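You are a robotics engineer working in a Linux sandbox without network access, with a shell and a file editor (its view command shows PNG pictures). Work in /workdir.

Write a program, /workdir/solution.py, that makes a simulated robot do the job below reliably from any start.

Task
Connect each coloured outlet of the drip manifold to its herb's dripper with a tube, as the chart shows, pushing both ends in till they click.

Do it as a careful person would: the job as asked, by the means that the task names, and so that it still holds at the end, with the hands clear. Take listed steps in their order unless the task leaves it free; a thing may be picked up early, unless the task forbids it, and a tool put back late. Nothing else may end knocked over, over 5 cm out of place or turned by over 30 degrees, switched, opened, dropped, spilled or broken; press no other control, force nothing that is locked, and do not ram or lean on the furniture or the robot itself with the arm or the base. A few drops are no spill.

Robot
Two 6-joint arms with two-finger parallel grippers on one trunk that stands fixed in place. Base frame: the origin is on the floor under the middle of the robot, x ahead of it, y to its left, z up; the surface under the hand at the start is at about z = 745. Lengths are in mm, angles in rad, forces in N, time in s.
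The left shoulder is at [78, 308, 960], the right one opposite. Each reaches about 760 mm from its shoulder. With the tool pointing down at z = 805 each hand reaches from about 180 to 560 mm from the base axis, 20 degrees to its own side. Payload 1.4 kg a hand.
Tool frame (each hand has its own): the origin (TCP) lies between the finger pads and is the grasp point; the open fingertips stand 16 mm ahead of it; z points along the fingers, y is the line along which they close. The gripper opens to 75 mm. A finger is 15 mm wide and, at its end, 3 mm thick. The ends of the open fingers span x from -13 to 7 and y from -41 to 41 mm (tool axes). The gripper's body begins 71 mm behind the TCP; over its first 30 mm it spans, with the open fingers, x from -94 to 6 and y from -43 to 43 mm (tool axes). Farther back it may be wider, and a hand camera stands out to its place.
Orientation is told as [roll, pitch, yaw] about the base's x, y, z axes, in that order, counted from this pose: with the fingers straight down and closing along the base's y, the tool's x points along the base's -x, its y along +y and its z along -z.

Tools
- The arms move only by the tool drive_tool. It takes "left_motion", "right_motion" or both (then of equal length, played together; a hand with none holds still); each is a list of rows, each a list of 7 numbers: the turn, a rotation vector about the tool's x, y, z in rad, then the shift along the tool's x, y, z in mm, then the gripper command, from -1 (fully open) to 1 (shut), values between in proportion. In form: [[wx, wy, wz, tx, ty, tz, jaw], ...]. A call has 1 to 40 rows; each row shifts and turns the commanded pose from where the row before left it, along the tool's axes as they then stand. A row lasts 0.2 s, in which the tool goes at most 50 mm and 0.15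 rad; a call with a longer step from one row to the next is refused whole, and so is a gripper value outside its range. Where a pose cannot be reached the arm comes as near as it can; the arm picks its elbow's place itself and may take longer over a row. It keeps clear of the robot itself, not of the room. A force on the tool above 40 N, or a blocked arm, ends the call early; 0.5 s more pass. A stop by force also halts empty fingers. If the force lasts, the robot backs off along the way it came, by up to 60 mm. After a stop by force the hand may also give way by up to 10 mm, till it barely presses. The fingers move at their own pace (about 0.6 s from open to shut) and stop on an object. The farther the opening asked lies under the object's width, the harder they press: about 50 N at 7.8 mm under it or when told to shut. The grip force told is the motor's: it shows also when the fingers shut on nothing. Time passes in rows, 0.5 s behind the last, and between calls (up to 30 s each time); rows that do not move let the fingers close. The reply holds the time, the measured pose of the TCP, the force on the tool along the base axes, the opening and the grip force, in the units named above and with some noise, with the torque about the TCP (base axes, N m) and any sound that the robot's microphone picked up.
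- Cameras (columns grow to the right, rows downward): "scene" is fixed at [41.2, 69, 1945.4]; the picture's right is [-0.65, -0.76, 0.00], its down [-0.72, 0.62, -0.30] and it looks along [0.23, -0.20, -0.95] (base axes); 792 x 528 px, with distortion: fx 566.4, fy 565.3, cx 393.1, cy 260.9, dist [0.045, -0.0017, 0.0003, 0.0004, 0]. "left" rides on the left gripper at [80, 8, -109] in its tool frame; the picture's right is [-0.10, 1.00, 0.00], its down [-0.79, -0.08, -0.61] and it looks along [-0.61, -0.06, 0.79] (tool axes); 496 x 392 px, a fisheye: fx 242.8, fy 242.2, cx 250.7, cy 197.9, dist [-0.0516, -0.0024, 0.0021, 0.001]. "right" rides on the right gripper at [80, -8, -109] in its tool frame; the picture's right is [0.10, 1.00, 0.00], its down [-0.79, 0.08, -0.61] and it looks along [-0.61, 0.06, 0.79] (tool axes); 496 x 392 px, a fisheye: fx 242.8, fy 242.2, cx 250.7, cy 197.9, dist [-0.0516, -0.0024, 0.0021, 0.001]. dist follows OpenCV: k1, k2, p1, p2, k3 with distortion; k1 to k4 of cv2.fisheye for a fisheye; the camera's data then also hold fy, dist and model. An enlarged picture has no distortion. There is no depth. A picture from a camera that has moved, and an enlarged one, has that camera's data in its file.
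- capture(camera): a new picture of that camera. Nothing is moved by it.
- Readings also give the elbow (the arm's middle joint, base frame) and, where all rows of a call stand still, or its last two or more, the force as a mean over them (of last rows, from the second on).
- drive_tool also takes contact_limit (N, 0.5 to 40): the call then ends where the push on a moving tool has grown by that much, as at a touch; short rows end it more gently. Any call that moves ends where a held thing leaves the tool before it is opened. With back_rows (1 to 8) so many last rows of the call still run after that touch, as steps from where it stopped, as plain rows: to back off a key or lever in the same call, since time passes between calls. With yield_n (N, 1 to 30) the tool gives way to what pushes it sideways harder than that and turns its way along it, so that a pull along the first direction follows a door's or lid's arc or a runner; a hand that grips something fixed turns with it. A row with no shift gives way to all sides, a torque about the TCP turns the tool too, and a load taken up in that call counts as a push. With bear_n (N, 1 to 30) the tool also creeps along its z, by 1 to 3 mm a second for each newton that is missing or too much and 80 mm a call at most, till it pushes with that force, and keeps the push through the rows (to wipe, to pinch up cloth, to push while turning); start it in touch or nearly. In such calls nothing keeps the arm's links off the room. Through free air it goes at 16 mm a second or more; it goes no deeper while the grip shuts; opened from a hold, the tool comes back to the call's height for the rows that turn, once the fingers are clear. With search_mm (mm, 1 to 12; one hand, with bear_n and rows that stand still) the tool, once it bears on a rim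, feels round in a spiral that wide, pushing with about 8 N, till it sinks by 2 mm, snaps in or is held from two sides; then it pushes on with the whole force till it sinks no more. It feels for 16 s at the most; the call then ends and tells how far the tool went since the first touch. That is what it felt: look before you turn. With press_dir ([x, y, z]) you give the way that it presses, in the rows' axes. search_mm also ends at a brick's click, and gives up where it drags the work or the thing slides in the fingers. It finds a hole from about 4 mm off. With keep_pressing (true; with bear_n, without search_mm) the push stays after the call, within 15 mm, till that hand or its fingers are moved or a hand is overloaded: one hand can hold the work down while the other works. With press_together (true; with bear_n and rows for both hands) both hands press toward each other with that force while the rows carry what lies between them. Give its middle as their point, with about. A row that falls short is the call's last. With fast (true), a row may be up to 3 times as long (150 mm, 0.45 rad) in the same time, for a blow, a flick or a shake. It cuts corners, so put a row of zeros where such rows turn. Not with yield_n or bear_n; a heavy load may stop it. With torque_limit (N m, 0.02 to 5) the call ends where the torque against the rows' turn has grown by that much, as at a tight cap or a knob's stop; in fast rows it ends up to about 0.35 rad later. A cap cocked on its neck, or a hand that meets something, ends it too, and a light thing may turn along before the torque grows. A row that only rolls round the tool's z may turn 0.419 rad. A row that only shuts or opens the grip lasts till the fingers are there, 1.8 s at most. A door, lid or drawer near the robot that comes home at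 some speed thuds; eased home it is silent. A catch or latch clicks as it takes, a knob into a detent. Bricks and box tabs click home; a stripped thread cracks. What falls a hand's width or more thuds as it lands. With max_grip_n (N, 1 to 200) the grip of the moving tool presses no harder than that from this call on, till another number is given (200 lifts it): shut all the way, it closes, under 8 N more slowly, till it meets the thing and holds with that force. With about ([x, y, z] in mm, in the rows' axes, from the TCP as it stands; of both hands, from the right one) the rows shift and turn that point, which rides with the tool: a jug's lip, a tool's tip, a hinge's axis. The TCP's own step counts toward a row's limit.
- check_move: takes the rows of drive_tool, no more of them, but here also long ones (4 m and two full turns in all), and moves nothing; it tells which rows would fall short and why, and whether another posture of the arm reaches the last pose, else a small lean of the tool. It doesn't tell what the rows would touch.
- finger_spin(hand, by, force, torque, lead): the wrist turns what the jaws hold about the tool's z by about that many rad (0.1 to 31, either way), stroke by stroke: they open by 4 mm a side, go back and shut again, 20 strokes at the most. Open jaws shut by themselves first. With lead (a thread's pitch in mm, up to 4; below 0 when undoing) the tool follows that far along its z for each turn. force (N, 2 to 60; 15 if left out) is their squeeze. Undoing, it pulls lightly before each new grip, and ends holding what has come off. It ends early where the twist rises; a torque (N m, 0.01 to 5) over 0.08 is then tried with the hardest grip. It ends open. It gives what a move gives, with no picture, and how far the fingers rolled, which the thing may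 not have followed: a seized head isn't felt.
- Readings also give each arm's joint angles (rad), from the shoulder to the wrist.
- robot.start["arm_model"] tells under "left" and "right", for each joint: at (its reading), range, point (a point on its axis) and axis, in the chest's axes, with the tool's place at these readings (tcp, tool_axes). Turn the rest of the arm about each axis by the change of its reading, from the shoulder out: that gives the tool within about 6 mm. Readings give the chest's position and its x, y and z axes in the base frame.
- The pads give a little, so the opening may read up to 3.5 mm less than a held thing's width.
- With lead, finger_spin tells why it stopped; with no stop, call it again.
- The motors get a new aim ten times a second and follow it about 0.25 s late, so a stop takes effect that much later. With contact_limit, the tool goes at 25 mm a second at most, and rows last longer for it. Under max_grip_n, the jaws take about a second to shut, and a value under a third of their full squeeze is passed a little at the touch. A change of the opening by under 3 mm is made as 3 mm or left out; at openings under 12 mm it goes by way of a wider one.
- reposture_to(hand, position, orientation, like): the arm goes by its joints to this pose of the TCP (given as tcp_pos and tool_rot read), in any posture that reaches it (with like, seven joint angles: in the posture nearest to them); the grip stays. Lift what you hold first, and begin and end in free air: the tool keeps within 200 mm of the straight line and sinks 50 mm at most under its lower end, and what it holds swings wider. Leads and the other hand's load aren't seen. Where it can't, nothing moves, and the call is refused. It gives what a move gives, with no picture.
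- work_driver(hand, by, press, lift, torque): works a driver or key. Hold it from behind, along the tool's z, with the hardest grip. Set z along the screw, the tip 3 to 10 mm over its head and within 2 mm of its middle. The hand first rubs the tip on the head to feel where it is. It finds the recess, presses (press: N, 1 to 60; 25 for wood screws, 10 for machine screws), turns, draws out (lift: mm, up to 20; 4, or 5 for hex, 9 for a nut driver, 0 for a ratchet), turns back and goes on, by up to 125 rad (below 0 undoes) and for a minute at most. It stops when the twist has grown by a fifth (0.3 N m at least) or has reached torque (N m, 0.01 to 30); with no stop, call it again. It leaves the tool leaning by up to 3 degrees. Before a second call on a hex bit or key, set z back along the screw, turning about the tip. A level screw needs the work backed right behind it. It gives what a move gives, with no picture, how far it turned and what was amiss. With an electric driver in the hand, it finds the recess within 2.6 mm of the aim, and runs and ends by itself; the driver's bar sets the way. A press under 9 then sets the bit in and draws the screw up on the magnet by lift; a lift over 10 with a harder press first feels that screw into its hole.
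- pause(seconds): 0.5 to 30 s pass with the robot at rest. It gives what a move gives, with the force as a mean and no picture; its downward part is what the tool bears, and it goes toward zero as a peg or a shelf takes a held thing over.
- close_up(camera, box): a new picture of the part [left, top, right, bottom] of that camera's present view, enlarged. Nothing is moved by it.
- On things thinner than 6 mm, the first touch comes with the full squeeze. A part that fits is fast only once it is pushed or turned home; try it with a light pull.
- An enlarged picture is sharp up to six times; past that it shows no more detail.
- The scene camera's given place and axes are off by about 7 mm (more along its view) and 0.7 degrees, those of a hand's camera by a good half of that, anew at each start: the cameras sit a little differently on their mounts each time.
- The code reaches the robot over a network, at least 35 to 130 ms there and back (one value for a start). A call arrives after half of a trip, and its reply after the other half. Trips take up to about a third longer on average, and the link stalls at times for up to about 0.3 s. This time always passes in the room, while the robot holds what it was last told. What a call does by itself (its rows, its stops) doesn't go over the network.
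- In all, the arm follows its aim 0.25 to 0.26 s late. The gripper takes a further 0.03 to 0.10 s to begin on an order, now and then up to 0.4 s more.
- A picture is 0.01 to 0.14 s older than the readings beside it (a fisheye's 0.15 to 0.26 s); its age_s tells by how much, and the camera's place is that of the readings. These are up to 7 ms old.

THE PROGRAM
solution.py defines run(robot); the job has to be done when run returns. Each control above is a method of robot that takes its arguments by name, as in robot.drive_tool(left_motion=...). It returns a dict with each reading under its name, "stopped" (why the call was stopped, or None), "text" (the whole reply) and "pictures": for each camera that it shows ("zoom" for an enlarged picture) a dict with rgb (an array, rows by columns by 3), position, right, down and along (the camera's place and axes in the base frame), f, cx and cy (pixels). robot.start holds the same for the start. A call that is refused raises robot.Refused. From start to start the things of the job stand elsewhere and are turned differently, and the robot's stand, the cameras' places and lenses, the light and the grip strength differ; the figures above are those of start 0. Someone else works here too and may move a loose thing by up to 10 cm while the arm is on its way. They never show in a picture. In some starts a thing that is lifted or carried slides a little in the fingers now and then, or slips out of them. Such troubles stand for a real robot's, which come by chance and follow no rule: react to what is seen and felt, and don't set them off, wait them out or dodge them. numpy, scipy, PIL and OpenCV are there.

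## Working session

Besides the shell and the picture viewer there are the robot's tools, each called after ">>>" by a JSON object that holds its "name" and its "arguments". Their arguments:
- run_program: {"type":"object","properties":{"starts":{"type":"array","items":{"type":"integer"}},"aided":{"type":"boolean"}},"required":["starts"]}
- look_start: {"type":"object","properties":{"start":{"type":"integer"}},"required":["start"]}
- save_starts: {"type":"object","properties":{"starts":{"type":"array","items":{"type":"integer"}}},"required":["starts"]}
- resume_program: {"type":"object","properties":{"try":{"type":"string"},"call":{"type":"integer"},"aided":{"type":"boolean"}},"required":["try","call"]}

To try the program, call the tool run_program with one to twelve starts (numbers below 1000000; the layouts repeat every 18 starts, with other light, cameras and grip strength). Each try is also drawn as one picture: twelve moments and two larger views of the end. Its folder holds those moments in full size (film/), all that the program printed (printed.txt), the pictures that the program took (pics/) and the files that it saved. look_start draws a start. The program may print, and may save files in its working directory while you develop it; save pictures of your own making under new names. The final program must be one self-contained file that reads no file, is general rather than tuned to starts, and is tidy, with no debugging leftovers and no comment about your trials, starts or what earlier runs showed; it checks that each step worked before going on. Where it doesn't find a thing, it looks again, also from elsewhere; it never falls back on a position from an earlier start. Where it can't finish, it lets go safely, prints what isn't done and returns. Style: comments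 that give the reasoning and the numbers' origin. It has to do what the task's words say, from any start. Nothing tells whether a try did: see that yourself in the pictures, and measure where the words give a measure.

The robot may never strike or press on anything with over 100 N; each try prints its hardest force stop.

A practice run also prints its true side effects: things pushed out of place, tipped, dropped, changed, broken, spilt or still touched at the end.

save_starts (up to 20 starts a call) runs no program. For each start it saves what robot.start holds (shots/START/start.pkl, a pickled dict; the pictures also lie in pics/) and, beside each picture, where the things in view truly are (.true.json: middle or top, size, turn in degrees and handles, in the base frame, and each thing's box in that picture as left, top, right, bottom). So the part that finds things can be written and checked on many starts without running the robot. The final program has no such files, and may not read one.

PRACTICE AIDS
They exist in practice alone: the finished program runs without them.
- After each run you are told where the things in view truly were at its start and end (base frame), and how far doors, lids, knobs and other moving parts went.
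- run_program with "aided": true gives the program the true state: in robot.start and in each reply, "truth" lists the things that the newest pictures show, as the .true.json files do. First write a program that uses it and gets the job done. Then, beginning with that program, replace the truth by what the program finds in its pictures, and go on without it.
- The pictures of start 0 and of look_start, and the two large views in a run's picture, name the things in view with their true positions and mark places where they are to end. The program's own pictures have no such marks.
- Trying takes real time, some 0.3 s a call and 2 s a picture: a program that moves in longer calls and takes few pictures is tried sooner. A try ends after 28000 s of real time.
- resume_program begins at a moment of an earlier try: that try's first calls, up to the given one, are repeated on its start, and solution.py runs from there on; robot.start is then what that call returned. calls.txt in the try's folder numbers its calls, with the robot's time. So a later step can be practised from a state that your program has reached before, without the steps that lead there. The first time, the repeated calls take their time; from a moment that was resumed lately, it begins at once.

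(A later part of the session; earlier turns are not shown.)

View /workdir/v/a.png

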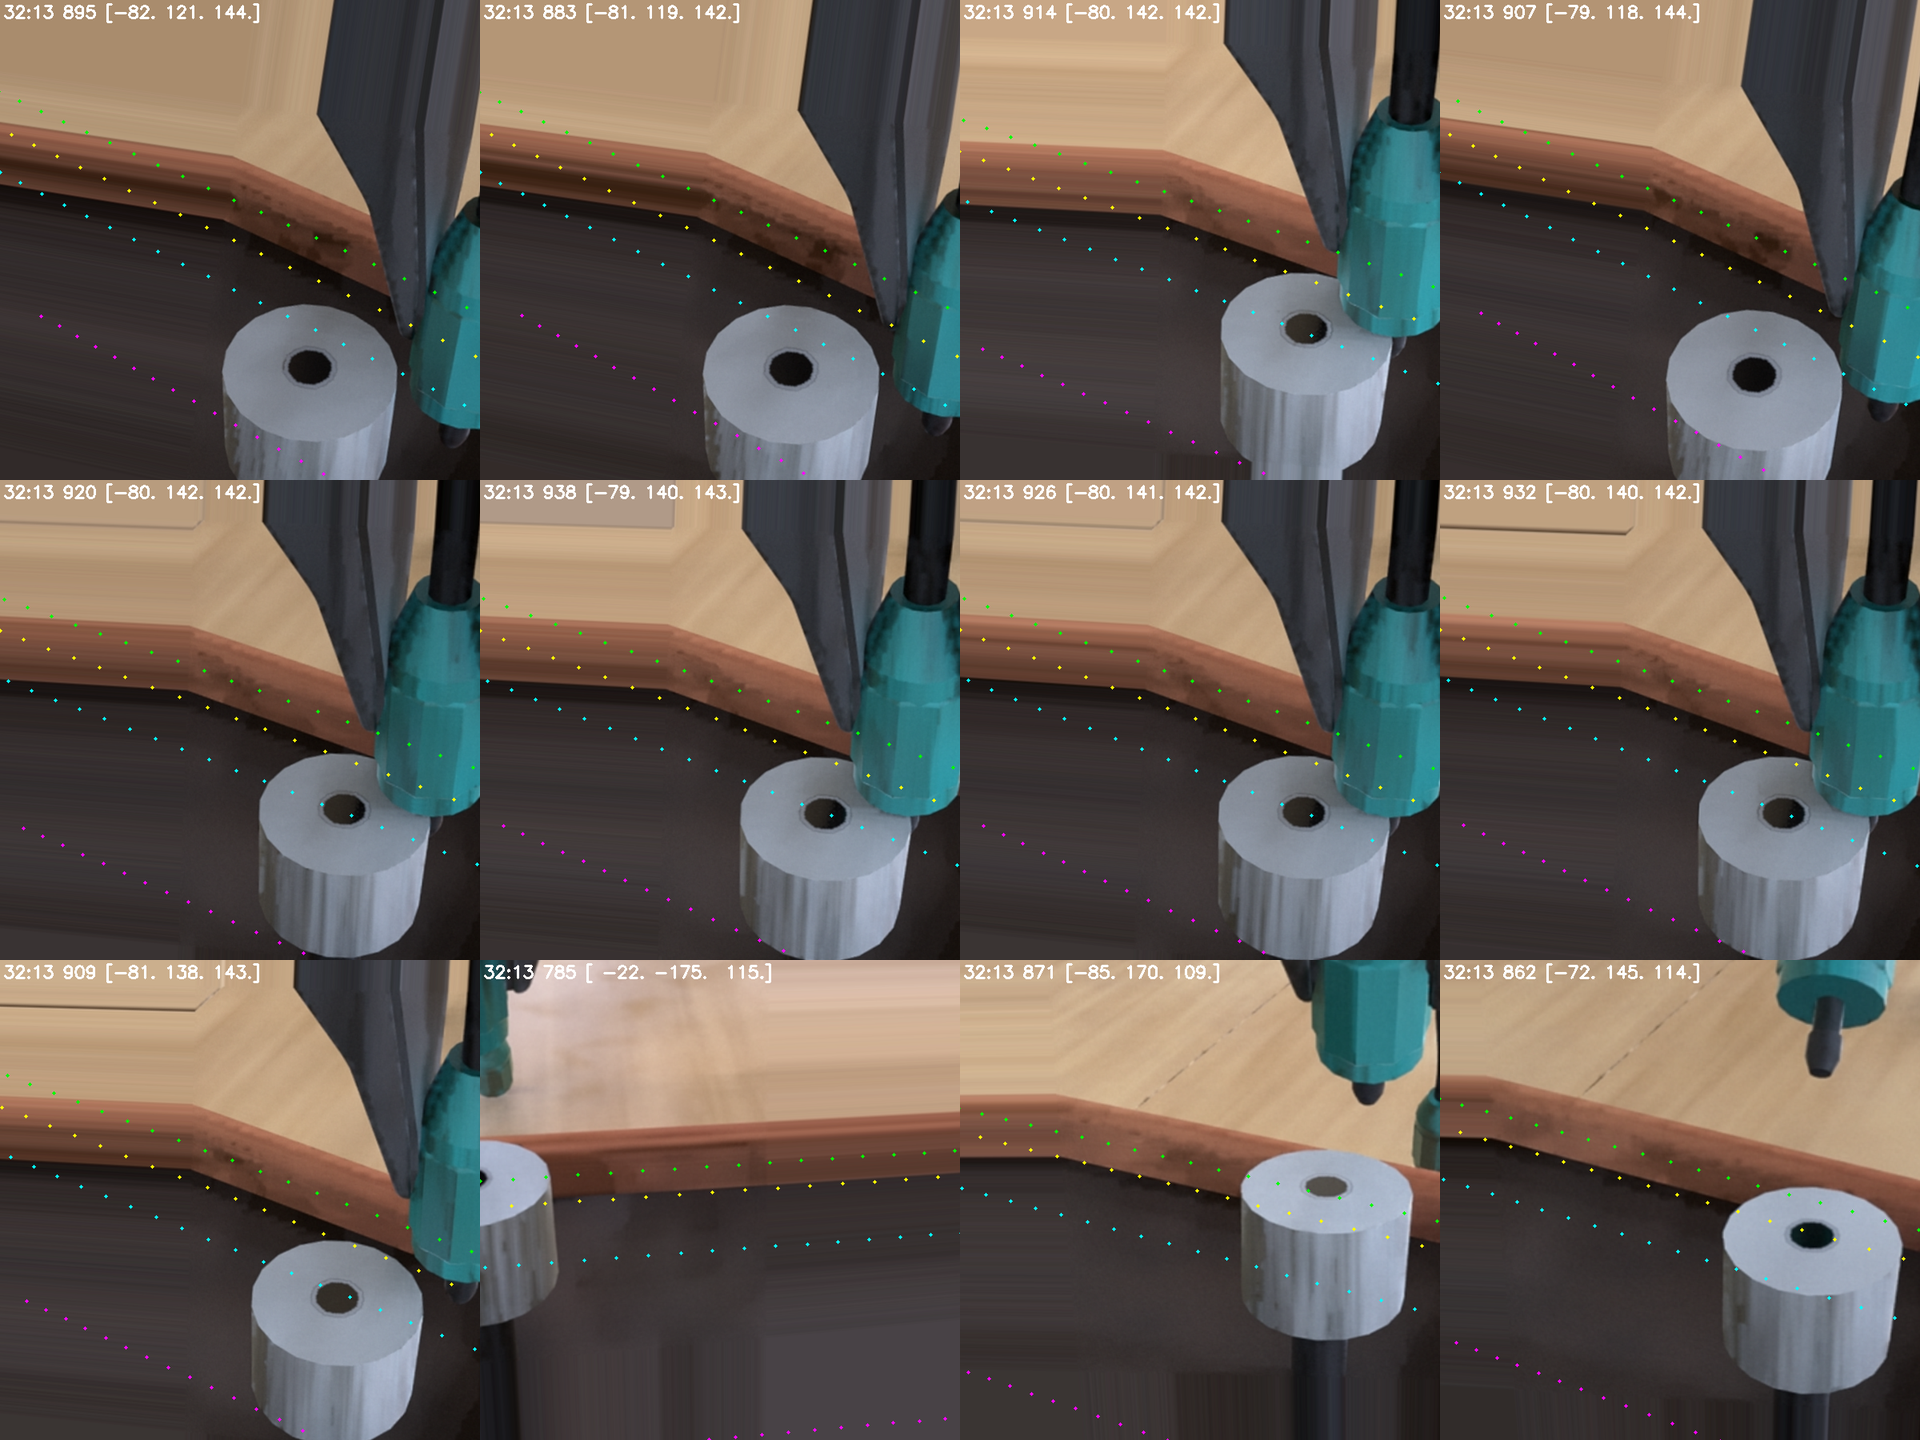

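```bash
cd /workdir; wc -l src/*; cat src/a_geom.py src/b_cam.py src/c_fit.py src/d_rig.py
```

```text
   133 src/a_geom.py
    74 src/b_cam.py
   104 src/c_fit.py
   140 src/d_rig.py
   301 src/e_conn.py
   254 src/f_arm.py
   111 src/g_room.py
   241 src/h_plan.py
   388 src/i_steps.py
   255 src/k_job.py
    40 src/z_dbg.py
  2041 total
import functools
import itertools
import re

import cv2
import numpy as np
from PIL import Image, ImageDraw, ImageFont
from scipy.optimize import linear_sum_assignment
from scipy.spatial.transform import Rotation

EX, EY, UP = np.eye(3)
DEG = np.pi / 180
HANDS = ('left', 'right')


# ---------------------------------------------------------------- geometry

def unit(v):
    v = np.asarray(v, float)
    return v / (np.linalg.norm(v, axis=-1, keepdims=True) + 1e-12)


def norm(v):
    return float(np.linalg.norm(v))


def cross(a, b):
    """Cross product of two plain vectors (numpy's own is slow for these)."""
    return np.array([a[1] * b[2] - a[2] * b[1], a[2] * b[0] - a[0] * b[2], a[0] * b[1] - a[1] * b[0]])


def rot(v):
    """Rotation matrix of a rotation vector."""
    angle = norm(v)
    x, y, z = np.asarray(v, float) / (angle + 1e-15)
    k = np.array([[0, -z, y], [z, 0, -x], [-y, x, 0]])
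    return np.eye(3) + np.sin(angle) * k + (1 - np.cos(angle)) * k @ k


def rotvec(R):
    return Rotation.from_matrix(R).as_rotvec()


def angle_between(a, b):
    return float(np.arctan2(norm(cross(a, b)), np.dot(a, b)))


def turn_onto(a, b):
    """The least rotation that takes direction a to direction b."""
    return rot(unit(cross(a, b)) * angle_between(a, b))


def heading(azimuth):
    return np.array([np.cos(azimuth), np.sin(azimuth), 0.])


def azimuth_of(v):
    return float(np.arctan2(v[1], v[0]))


def wrap(angle):
    return (angle + np.pi) % (2 * np.pi) - np.pi


def tool_axes(yaw, lean=0.):
    """Tool pointing down with its camera behind the heading yaw; lean swings the fingertips toward that heading."""
    return rot(UP * yaw) @ rot(-EY * lean) @ np.diag([-1., 1., -1.])


def lean_of(R):
    return float(np.arctan2(-R[2, 0], -R[2, 2]))


# ---------------------------------------------------------------- arm kinematics

JOINTS = [0, 1, 3, 4, 5, 6]                  # the third of the seven readings is a joint that this arm lacks
WRIST = np.array([-44., 0., -166.5])         # where the last two axes meet, in tool axes (from arm_model)
SHOULDER_OUT, UPPER_ARM, FOREARM, FOREARM_RISE, WRIST_LINK = 20., 264., 245., 60., 73.7   # from arm_model


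class Kinematics:
    """One arm: base turn, three parallel pitch joints, wrist swing and wrist roll."""

    def __init__(self, start, hand):
        model = start['arm_model'][hand]
        self.base = np.array(start['chest position']) + [*model['point'][0][:2], model['point'][1][2]]
        self.side = -np.sign(model['axis'][0][2])          # the two arms are mirror images
        self.low, self.high = np.array(model['range'])[JOINTS].T

    def chain(self, q):
        """TCP, tool axes, and a point on each joint's axis with that axis."""
        out = heading(-self.side * q[0])
        across = cross(UP, out)
        link = lambda a: np.sin(a) * out + np.cos(a) * UP
        shoulder = self.base + SHOULDER_OUT * out
        elbow = shoulder + UPPER_ARM * link(q[1])
        pitch = elbow + FOREARM * link(q[1] + q[2]) + FOREARM_RISE * link(q[1] + q[2] - np.pi / 2)
        last, swing = link(q[1] + q[2] + q[3]), link(q[1] + q[2] + q[3] - np.pi / 2)
        wrist = pitch + WRIST_LINK * last
        z = rot(swing * self.side * (q[4] - np.pi / 2)) @ last
        x = rot(-z * self.side * q[5]) @ -swing
        R = np.stack([x, cross(z, x), z], 1)
        points = np.array([self.base, shoulder, elbow, pitch, wrist, wrist])
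        axes = np.array([-self.side * UP, across, across, across, self.side * swing, -self.side * z])
        return wrist - R @ WRIST, R, points, axes

    def pose(self, q):
        return self.chain(q)[:2]

    def joints(self, p, R):
        """Joint angles for a tool pose, elbow up; None if it is too far away."""
        wrist = p + R @ WRIST - self.base
        azimuth = azimuth_of(wrist)
        out = heading(azimuth)
        x, z = R[:, 0], R[:, 2]
        total = np.arctan2(z @ out, z[2]) % (2 * np.pi)
        last = np.sin(total) * out + np.cos(total) * UP
        swing = -np.cos(total) * out + np.sin(total) * UP
        pitch = wrist - WRIST_LINK * last - SHOULDER_OUT * out
        reach, fore = norm(pitch), np.hypot(FOREARM, FOREARM_RISE)
        bend = (reach ** 2 - UPPER_ARM ** 2 - fore ** 2) / (2 * UPPER_ARM * fore)
        if abs(bend) >= 1:
            return None
        bend = np.arccos(bend)
        shoulder = np.arctan2(pitch @ out, pitch[2]) - np.arctan2(fore * np.sin(bend), UPPER_ARM + fore * np.cos(bend))
        elbow = bend + np.arctan2(FOREARM_RISE, FOREARM)
        return np.array([-self.side * azimuth, shoulder, elbow, total - shoulder - elbow,
                         np.pi / 2 + self.side * np.arctan2(cross(last, z) @ swing, last @ z),
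                         -self.side * np.arctan2(cross(-swing, x) @ z, -swing @ x)])

    def margin(self, q):
        """How far (rad) the nearest joint stays from its limit; a nearly straight elbow counts as a limit."""
        return float(min(np.min(q - self.low), np.min(self.high - q), q[2] - 0.5))


# ---------------------------------------------------------------- pictures

class View:
    """A picture with its camera's place, axes and lens."""

    def __init__(self, picture):
        self.rgb = np.ascontiguousarray(picture['rgb'])
        self.position = np.array(picture['position'], float)
        u, _, vt = np.linalg.svd(np.stack([picture[k] for k in ('right', 'down', 'along')], 1))
        self.axes = u @ vt
        self.focal = np.array([picture['f'], picture.get('fy', picture['f'])], float)
        self.centre = np.array([picture['cx'], picture['cy']], float)
        self.dist = np.array(picture['dist'], float) if 'dist' in picture else None
        self.fisheye = picture.get('model') == 'fisheye'
        self.size = np.array(self.rgb.shape[1::-1])
        self.soft = cv2.GaussianBlur(self.rgb.astype(np.float32), (0, 0), 0.7)

    def project(self, points):
        local = (np.asarray(points, float) - self.position) @ self.axes
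        xy, z, d = local[..., :2], local[..., 2:], self.dist
        if self.fisheye:
            r = np.linalg.norm(xy, axis=-1, keepdims=True) + 1e-9
            t = np.minimum(np.arctan2(r, z), 1.6)
            xy = xy / r * t * (1 + t ** 2 * (d[0] + t ** 2 * (d[1] + t ** 2 * (d[2] + t ** 2 * d[3]))))
        else:
            xy = xy / np.maximum(z, 1.)
            if d is not None:
                r2 = np.minimum((xy ** 2).sum(-1, keepdims=True), 2.)
                xy = xy * (1 + r2 * (d[0] + r2 * d[1]) + 2 * (xy @ d[[3, 2]])[..., None]) + r2 * d[[3, 2]]
        return xy * self.focal + self.centre

    def rays(self, pixels):
        xy = (np.atleast_2d(pixels) - self.centre) / self.focal
        if self.dist is not None:
            undo = cv2.fisheye.undistortPoints if self.fisheye else cv2.undistortPoints
            xy = undo(xy[:, None], np.eye(3), self.dist).reshape(-1, 2)
        return unit(np.c_[xy, np.ones(len(xy))] @ self.axes.T)

    def on_level(self, pixels, z):
        """Where the rays of these pixels meet the level plane at height z."""
        rays = self.rays(pixels)
        return self.position + rays * (z - self.position[2]) / np.minimum(rays[:, 2:], -1e-3)

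    def shows(self, points, border=3):
        """Which points fall inside the picture; a fisheye is black beyond about 63 degrees off its axis."""
        pixels = self.project(points)
        ahead = unit(np.asarray(points, float) - self.position) @ self.axes[:, 2] > np.cos(61 * DEG)
        return ahead & np.all((pixels >= border) & (pixels <= self.size - 1 - border), -1)

    def pixels_per_mm(self, point):
        return self.focal[0] / norm(point - self.position)

    def box_around(self, points, border):
        """A square part of the picture that holds the points with border mm to spare."""
        points = np.atleast_2d(points)
        pixels = self.project(points)
        half = np.ptp(pixels, axis=0).max() / 2 + border * self.pixels_per_mm(points.mean(0))
        half = np.clip(half, self.size[0] / 14, self.size[1] / 2 - 1)      # past six times, zoom shows nothing more
        middle = np.clip((pixels.min(0) + pixels.max(0)) / 2, half, self.size - half)
        return [int(x) for x in (*(middle - half), *(middle + half))]

    def sample(self, pixels, image=None):
        grid = np.asarray(pixels, np.float32)
        flat = grid if grid.ndim == 3 else grid.reshape(-1, 1, 2)
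        out = cv2.remap(self.soft if image is None else image, flat, None, cv2.INTER_LINEAR,
                        borderMode=cv2.BORDER_REPLICATE)
        return out.reshape(grid.shape[:-1] + out.shape[2:])

    def flatten(self, corner, right, down, columns, rows, image=None):
        """A plane seen square-on: right and down are the steps in mm from one pixel to the next."""
        i, j = np.meshgrid(np.arange(columns), np.arange(rows))
        return self.sample(self.project(corner + i[..., None] * right + j[..., None] * down), image)


# ---------------------------------------------------------------- fitting known shapes to edges

class Pose:
    """A rigid placement: world = R @ own + t."""

    def __init__(self, t, R=np.eye(3)):
        self.t, self.R = np.array(t, float), np.array(R, float)

    def __call__(self, points):
        return np.asarray(points, float) @ self.R.T + self.t

    def __matmul__(self, other):
        return Pose(self(other.t), self.R @ other.R)

    def inverse(self):
        return Pose(-self.R.T @ self.t, self.R.T)

    def nudged(self, step, pivot):
        """Shifted by step[:3] and turned by step[3:] about the pivot."""
        Q = rot(step[3:])
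        return Pose(pivot + Q @ (self.t - pivot) + step[:3], Q @ self.R)

    @property
    def z(self):
        return self.R[:, 2]


def raised(pose, by):
    return Pose(pose.t + UP * by, pose.R)


def pixel_rates(view, points, pivot):
    """Pixels moved by each point for each of the six parts of a nudge: shape (points, 2, 6)."""
    pixels = view.project(points)
    moves = [e + 0 * points for e in np.eye(3)] + [np.cross(e, points - pivot) for e in np.eye(3)]
    sizes = [1e-2] * 3 + [1e-4] * 3
    return np.stack([(view.project(points + s * m) - pixels) / s for s, m in zip(sizes, moves)], -1)


def edge_normals(view, points, tangents):
    pixels = view.project(points)
    along = unit(view.project(points + 0.05 * tangents) - pixels)
    return pixels, np.stack([along[:, 1], -along[:, 0]], 1)


def find_edges(view, pixels, normals, reach, gate=None):
    """The best colour step along each normal within reach: its offset in pixels and a weight from 0 to 1."""
    step = 0.5 if reach < 4 else 1.
    d = np.arange(-np.ceil(reach / step) - 4, np.ceil(reach / step) + 5) * step
    line = pixels[:, None] + d[None, :, None] * normals[:, None]
    side = np.stack([-normals[:, 1], normals[:, 0]], 1)[:, None]
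    colours = (view.sample(line - side) + view.sample(line) + view.sample(line + side)) / 3
    before, after = colours[:, 3:-5], colours[:, 5:-3]
    contrast = np.linalg.norm(after - before, axis=2) / step / (np.linalg.norm(after + before, axis=2) / 2 + 40)
    d = d[4:-4]
    score = np.sqrt(contrast) * np.exp(-0.5 * (d / reach) ** 2)
    if gate is not None:
        score = score * gate(colours[:, :-8], colours[:, 8:])
    score[:, 1:-1] *= (contrast[:, 1:-1] >= contrast[:, :-2]) & (contrast[:, 1:-1] > contrast[:, 2:])
    i, k = score[:, 1:-1].argmax(1) + 1, np.arange(len(pixels))
    a, b, c = contrast[k, i - 1], contrast[k, i], contrast[k, i + 1]
    offset = d[i] + step * np.clip(0.5 * (a - c) / (a - 2 * b + c - 1e-9), -0.5, 0.5)
    return offset, np.clip((score[k, i] - 0.12) / 0.15, 0, 1)


def fit_edges(views, outline, pose, pivot, firmness, reaches, anchor=None):
    """Nudges pose till the shape's edges lie on the pictures' edges.

    outline(view, pose) gives groups of points, tangents, weights and a colour gate; firmness is the 6 x 6
    information with which the pose is tied to anchor. Returns the pose, the share of edge points that fit, and the information gained.
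    """
    anchor = anchor or pose
    for reach in reaches:
        rates, offsets, weights, full = [], [], [], 1e-9
        for view in views:
            for points, tangents, weight, gate in outline(view, pose):
                seen = view.shows(points) & (weight > 0)
                if seen.any():
                    pixels, normals = edge_normals(view, points[seen], tangents[seen])
                    offset, strength = find_edges(view, pixels, normals, reach, gate)
                    rates.append(np.einsum('ni,nij->nj', normals, pixel_rates(view, points[seen], pivot)))
                    offsets.append(offset)
                    weights.append(strength * weight[seen])
                    full += weight[seen].sum()
        if not rates:
            return pose, 0., np.zeros((6, 6))
        rates, offsets, weights = (np.concatenate(x) for x in (rates, offsets, weights))
        back = anchor @ pose.inverse()
        pull = firmness @ np.r_[back(pivot) - pivot, rotvec(back.R)]
        step = np.zeros(6)
        for scale in np.maximum(reach / np.array([1, 2, 3, 4]), 0.5):
            trust = weights / (1 + ((offsets - rates @ step) / scale) ** 2) ** 1.5
            gained = (rates.T * trust) @ rates
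            step = np.linalg.solve(firmness + gained, pull + (rates.T * trust) @ offsets)
        pose = pose.nudged(step, pivot)
    close = np.abs(offsets - rates @ step) < max(0.8, reach / 2.5)
    return pose, float((weights * close).sum() / full), gained


def spread(shift, turn):
    """Information of a pose that is known to shift (mm) and turn (degrees), each one number or three."""
    return np.diag(1 / np.r_[np.ones(3) * shift, np.ones(3) * np.multiply(turn, DEG)] ** 2)


# ---------------------------------------------------------------- manifold and planter

# Sizes of the parts, measured in pictures from the hand cameras. The rig's own frame has its origin on the table
# under the middle outlet and x toward the planter.
TABLE = 745.
COUNT = 7
OUTLET_PITCH, OUTLET_TOP = 56., 52.
DRIPPER_PITCH, DRIPPER_TOP, DRIPPER_BACK = 74., 100., 105.
SOCKET_SIZES = [(12.1, 13.8)] * COUNT + [(11.2, 16.2)] * COUNT      # radius and height
SOCKETS = np.array([[0, OUTLET_PITCH * (3 - i), OUTLET_TOP] for i in range(COUNT)] +
                   [[DRIPPER_BACK, DRIPPER_PITCH * (3 - i), DRIPPER_TOP] for i in range(COUNT)])


def socket_edges(eye, index, n):
    """Points and tangents on the visible edges of an upright socket, all in the rig's frame, and their weights."""
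    top, (radius, height) = SOCKETS[index], SOCKET_SIZES[index]
    toward = eye - top
    facing = azimuth_of(toward)
    graze = np.arccos(min(1., radius / np.hypot(toward[0], toward[1])))
    angles = np.r_[(np.arange(n) + 0.5) * 2 * np.pi / n - np.pi, np.linspace(-0.85, 0.85, n // 3) * graze]
    drop = np.r_[np.zeros(n), np.full(n // 3, height)]
    weight = np.r_[np.where(np.abs(angles[:n]) < graze, 0.6, 1.), np.full(n // 3, float(graze > 0.5))]
    sides = max(1, n // 10)
    angles = np.r_[angles, [graze] * sides, [-graze] * sides]
    drop = np.r_[drop, np.tile((np.arange(sides) + 0.5) / sides * height, 2)]
    weight = np.r_[weight, np.full(2 * sides, float(graze > 0.8))]
    out = np.stack([np.cos(facing + angles), np.sin(facing + angles), 0 * angles], 1)
    tangents = np.cross(UP, out)
    tangents[-2 * sides:] = UP
    return top + radius * out - drop[:, None] * UP, tangents, weight


def rig_outline(which, hidden=None):
    def outline(view, pose):
        eye = pose.inverse()(view.position)
        parts = [socket_edges(eye, i, int(np.clip(20 * view.pixels_per_mm(pose(SOCKETS[i])), 12, 70)))
                 for i in which]
        points, tangents, weights = (np.concatenate(x) for x in zip(*parts))
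        points = pose(points)
        return [(points, tangents @ pose.R.T, weights * ~hidden(view, points) if hidden else weights, None)]
    return outline


def socket_matches(view, slopes, pose, index, reach):
    """Shifts in the picture, up to reach pixels, at which a socket's outline lies on edges, with their merits."""
    points, tangents, weights = socket_edges(pose.inverse()(view.position), index, 24)
    pixels, normals = edge_normals(view, pose(points), tangents @ pose.R.T)
    size = 2 * reach + 1
    total = np.zeros((size, size), np.float32)
    for pixel, normal, weight in zip(pixels, normals, weights):
        direction = int(round(azimuth_of(normal) / np.pi * len(slopes))) % len(slopes)
        total += weight * cv2.getRectSubPix(slopes[direction], (size, size), tuple(map(float, pixel)))
    total /= weights.sum()
    rows, columns = np.nonzero((total >= cv2.dilate(total, np.ones((5, 5)))) & (total > 0.3))
    best = np.argsort(-total[rows, columns])[:6]
    return [(np.array([columns[k] - reach, rows[k] - reach], float), float(total[rows[k], columns[k]])) for k in best]


def edge_slopes(view):
    """For eight directions, how clearly each pixel lies on an edge across that direction (0 to 1)."""
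    image = np.log(view.soft + 25)
    dx, dy = cv2.Sobel(image, cv2.CV_32F, 1, 0) / 8, cv2.Sobel(image, cv2.CV_32F, 0, 1) / 8
    whole = np.sqrt((dx ** 2 + dy ** 2).sum(2)) + 1e-6
    slopes = []
    for angle in np.arange(8) * np.pi / 8:
        part = np.linalg.norm(float(np.cos(angle)) * dx + float(np.sin(angle)) * dy, axis=2)
        slopes.append(cv2.GaussianBlur((part / whole) ** 4 * whole / (whole + 0.04), (0, 0), 0.7))
    return slopes


def locate_rig(view, guess, shift, turn, hidden=None):
    """The rig's pose in a hand camera's picture, from a guess good to shift (mm) and turn (degrees about the camera).

    The sockets are matched one after the other, each match narrowing where the next may lie; the best chains are
    kept. Returns the pose, the matched sockets and the information gained, or None with fewer than four matches.
    """
    tops = guess(SOCKETS)
    usable = view.shows(tops, 0) & (unit(view.position - tops) @ guess.z > 0.15)
    if hidden:
        usable &= ~hidden(view, tops)
    rates = pixel_rates(view, tops, view.position)
    slopes = edge_slopes(view)
    prior = np.linalg.inv(spread(shift, turn))
    chains = [(0., np.zeros(6), prior, [])]
    for i in sorted(np.flatnonzero(usable), key=lambda i: norm(tops[i] - view.position)):
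        J = rates[i]
        reach = int(np.clip(2.8 * np.sqrt(np.diag(J @ prior @ J.T).max()) + 2, 4, 60))
        matches = socket_matches(view, slopes, guess, i, reach)
        grown = list(chains)
        for merit, mean, cover, used in chains:
            doubt = J @ cover @ J.T + np.eye(2) * (0.8 + 0.04 * norm(J @ mean)) ** 2
            inverse = np.linalg.inv(doubt)
            gain = cover @ J.T @ inverse
            for offset, quality in matches:
                miss = offset - J @ mean
                worth = 22 * (quality - 0.25) - 0.5 * miss @ inverse @ miss - 0.5 * np.log(np.linalg.det(doubt))
                if worth > -2:
                    grown.append((merit + worth, mean + gain @ miss, cover - gain @ J @ cover, used + [i]))
        chains = sorted(grown, key=lambda chain: -chain[0])[:40]
    _, mean, _, used = chains[0]
    if len(used) < 4:
        return None
    pose, _, gained = fit_edges([view], rig_outline(used, hidden), guess.nudged(mean, view.position), view.position,
                                spread(shift, turn), (3, 2, 1.5), guess)
    return pose, used, gained


def shifted(image, dx, dy):
    return cv2.warpAffine(image, np.float32([[1, 0, dx], [0, 1, dy]]), image.shape[1::-1],
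                          flags=cv2.INTER_LINEAR | cv2.WARP_INVERSE_MAP)


def search_rig(view):
    """The rig's pose from an overview, as two rows of seven evenly spaced discs, and how clear they are."""
    corner, cell = np.array([100., -700., TABLE]), 2.

    def discs(height):
        plan = view.flatten(corner + UP * height, cell * EX, cell * EY, 300, 700)
        plan = cv2.GaussianBlur(np.log(plan + 12), (0, 0), 1.5)
        ring = lambda mm, n: np.stack([shifted(plan, *(mm / cell * heading(a))[:2]) for a in np.arange(n) * 2 * np.pi / n])
        face, around = ring(6.6, 8), ring(21, 12)
        colour = face.mean(0)
        steps = np.linalg.norm(around - colour, axis=3) * (0.3 + 0.7 * (around.max(3) < colour.max(2) + 0.1))
        rough = np.linalg.norm(face - colour, axis=3).mean(0)
        return np.sqrt(np.clip(np.sort(steps, axis=0)[2:8].mean(0) - 1.5 * rough, 0, None))

    def row(likeness, pitch, yaw):
        at = lambda k: shifted(likeness, *(k * pitch / cell * heading(yaw + np.pi / 2))[:2])
        return np.mean([at(k) for k in range(-3, 4)], 0) - 0.5 * np.mean([at(k + 0.5) for k in range(-4, 4)], 0)

    outlets, drippers, best = discs(OUTLET_TOP), discs(DRIPPER_TOP), (-np.inf, None)
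    for yaw in np.arange(-12, 13) * DEG:
        behind = cv2.dilate(row(drippers, DRIPPER_PITCH, yaw), np.ones((5, 5), np.uint8))
        total = row(outlets, OUTLET_PITCH, yaw) + shifted(behind, *(DRIPPER_BACK / cell * heading(yaw))[:2])
        j, i = np.unravel_index(total.argmax(), total.shape)
        if total[j, i] > best[0]:
            best = float(total[j, i]), Pose(corner + cell * np.array([i, j, 0]), rot(UP * yaw))
    return best[1], best[0]
```

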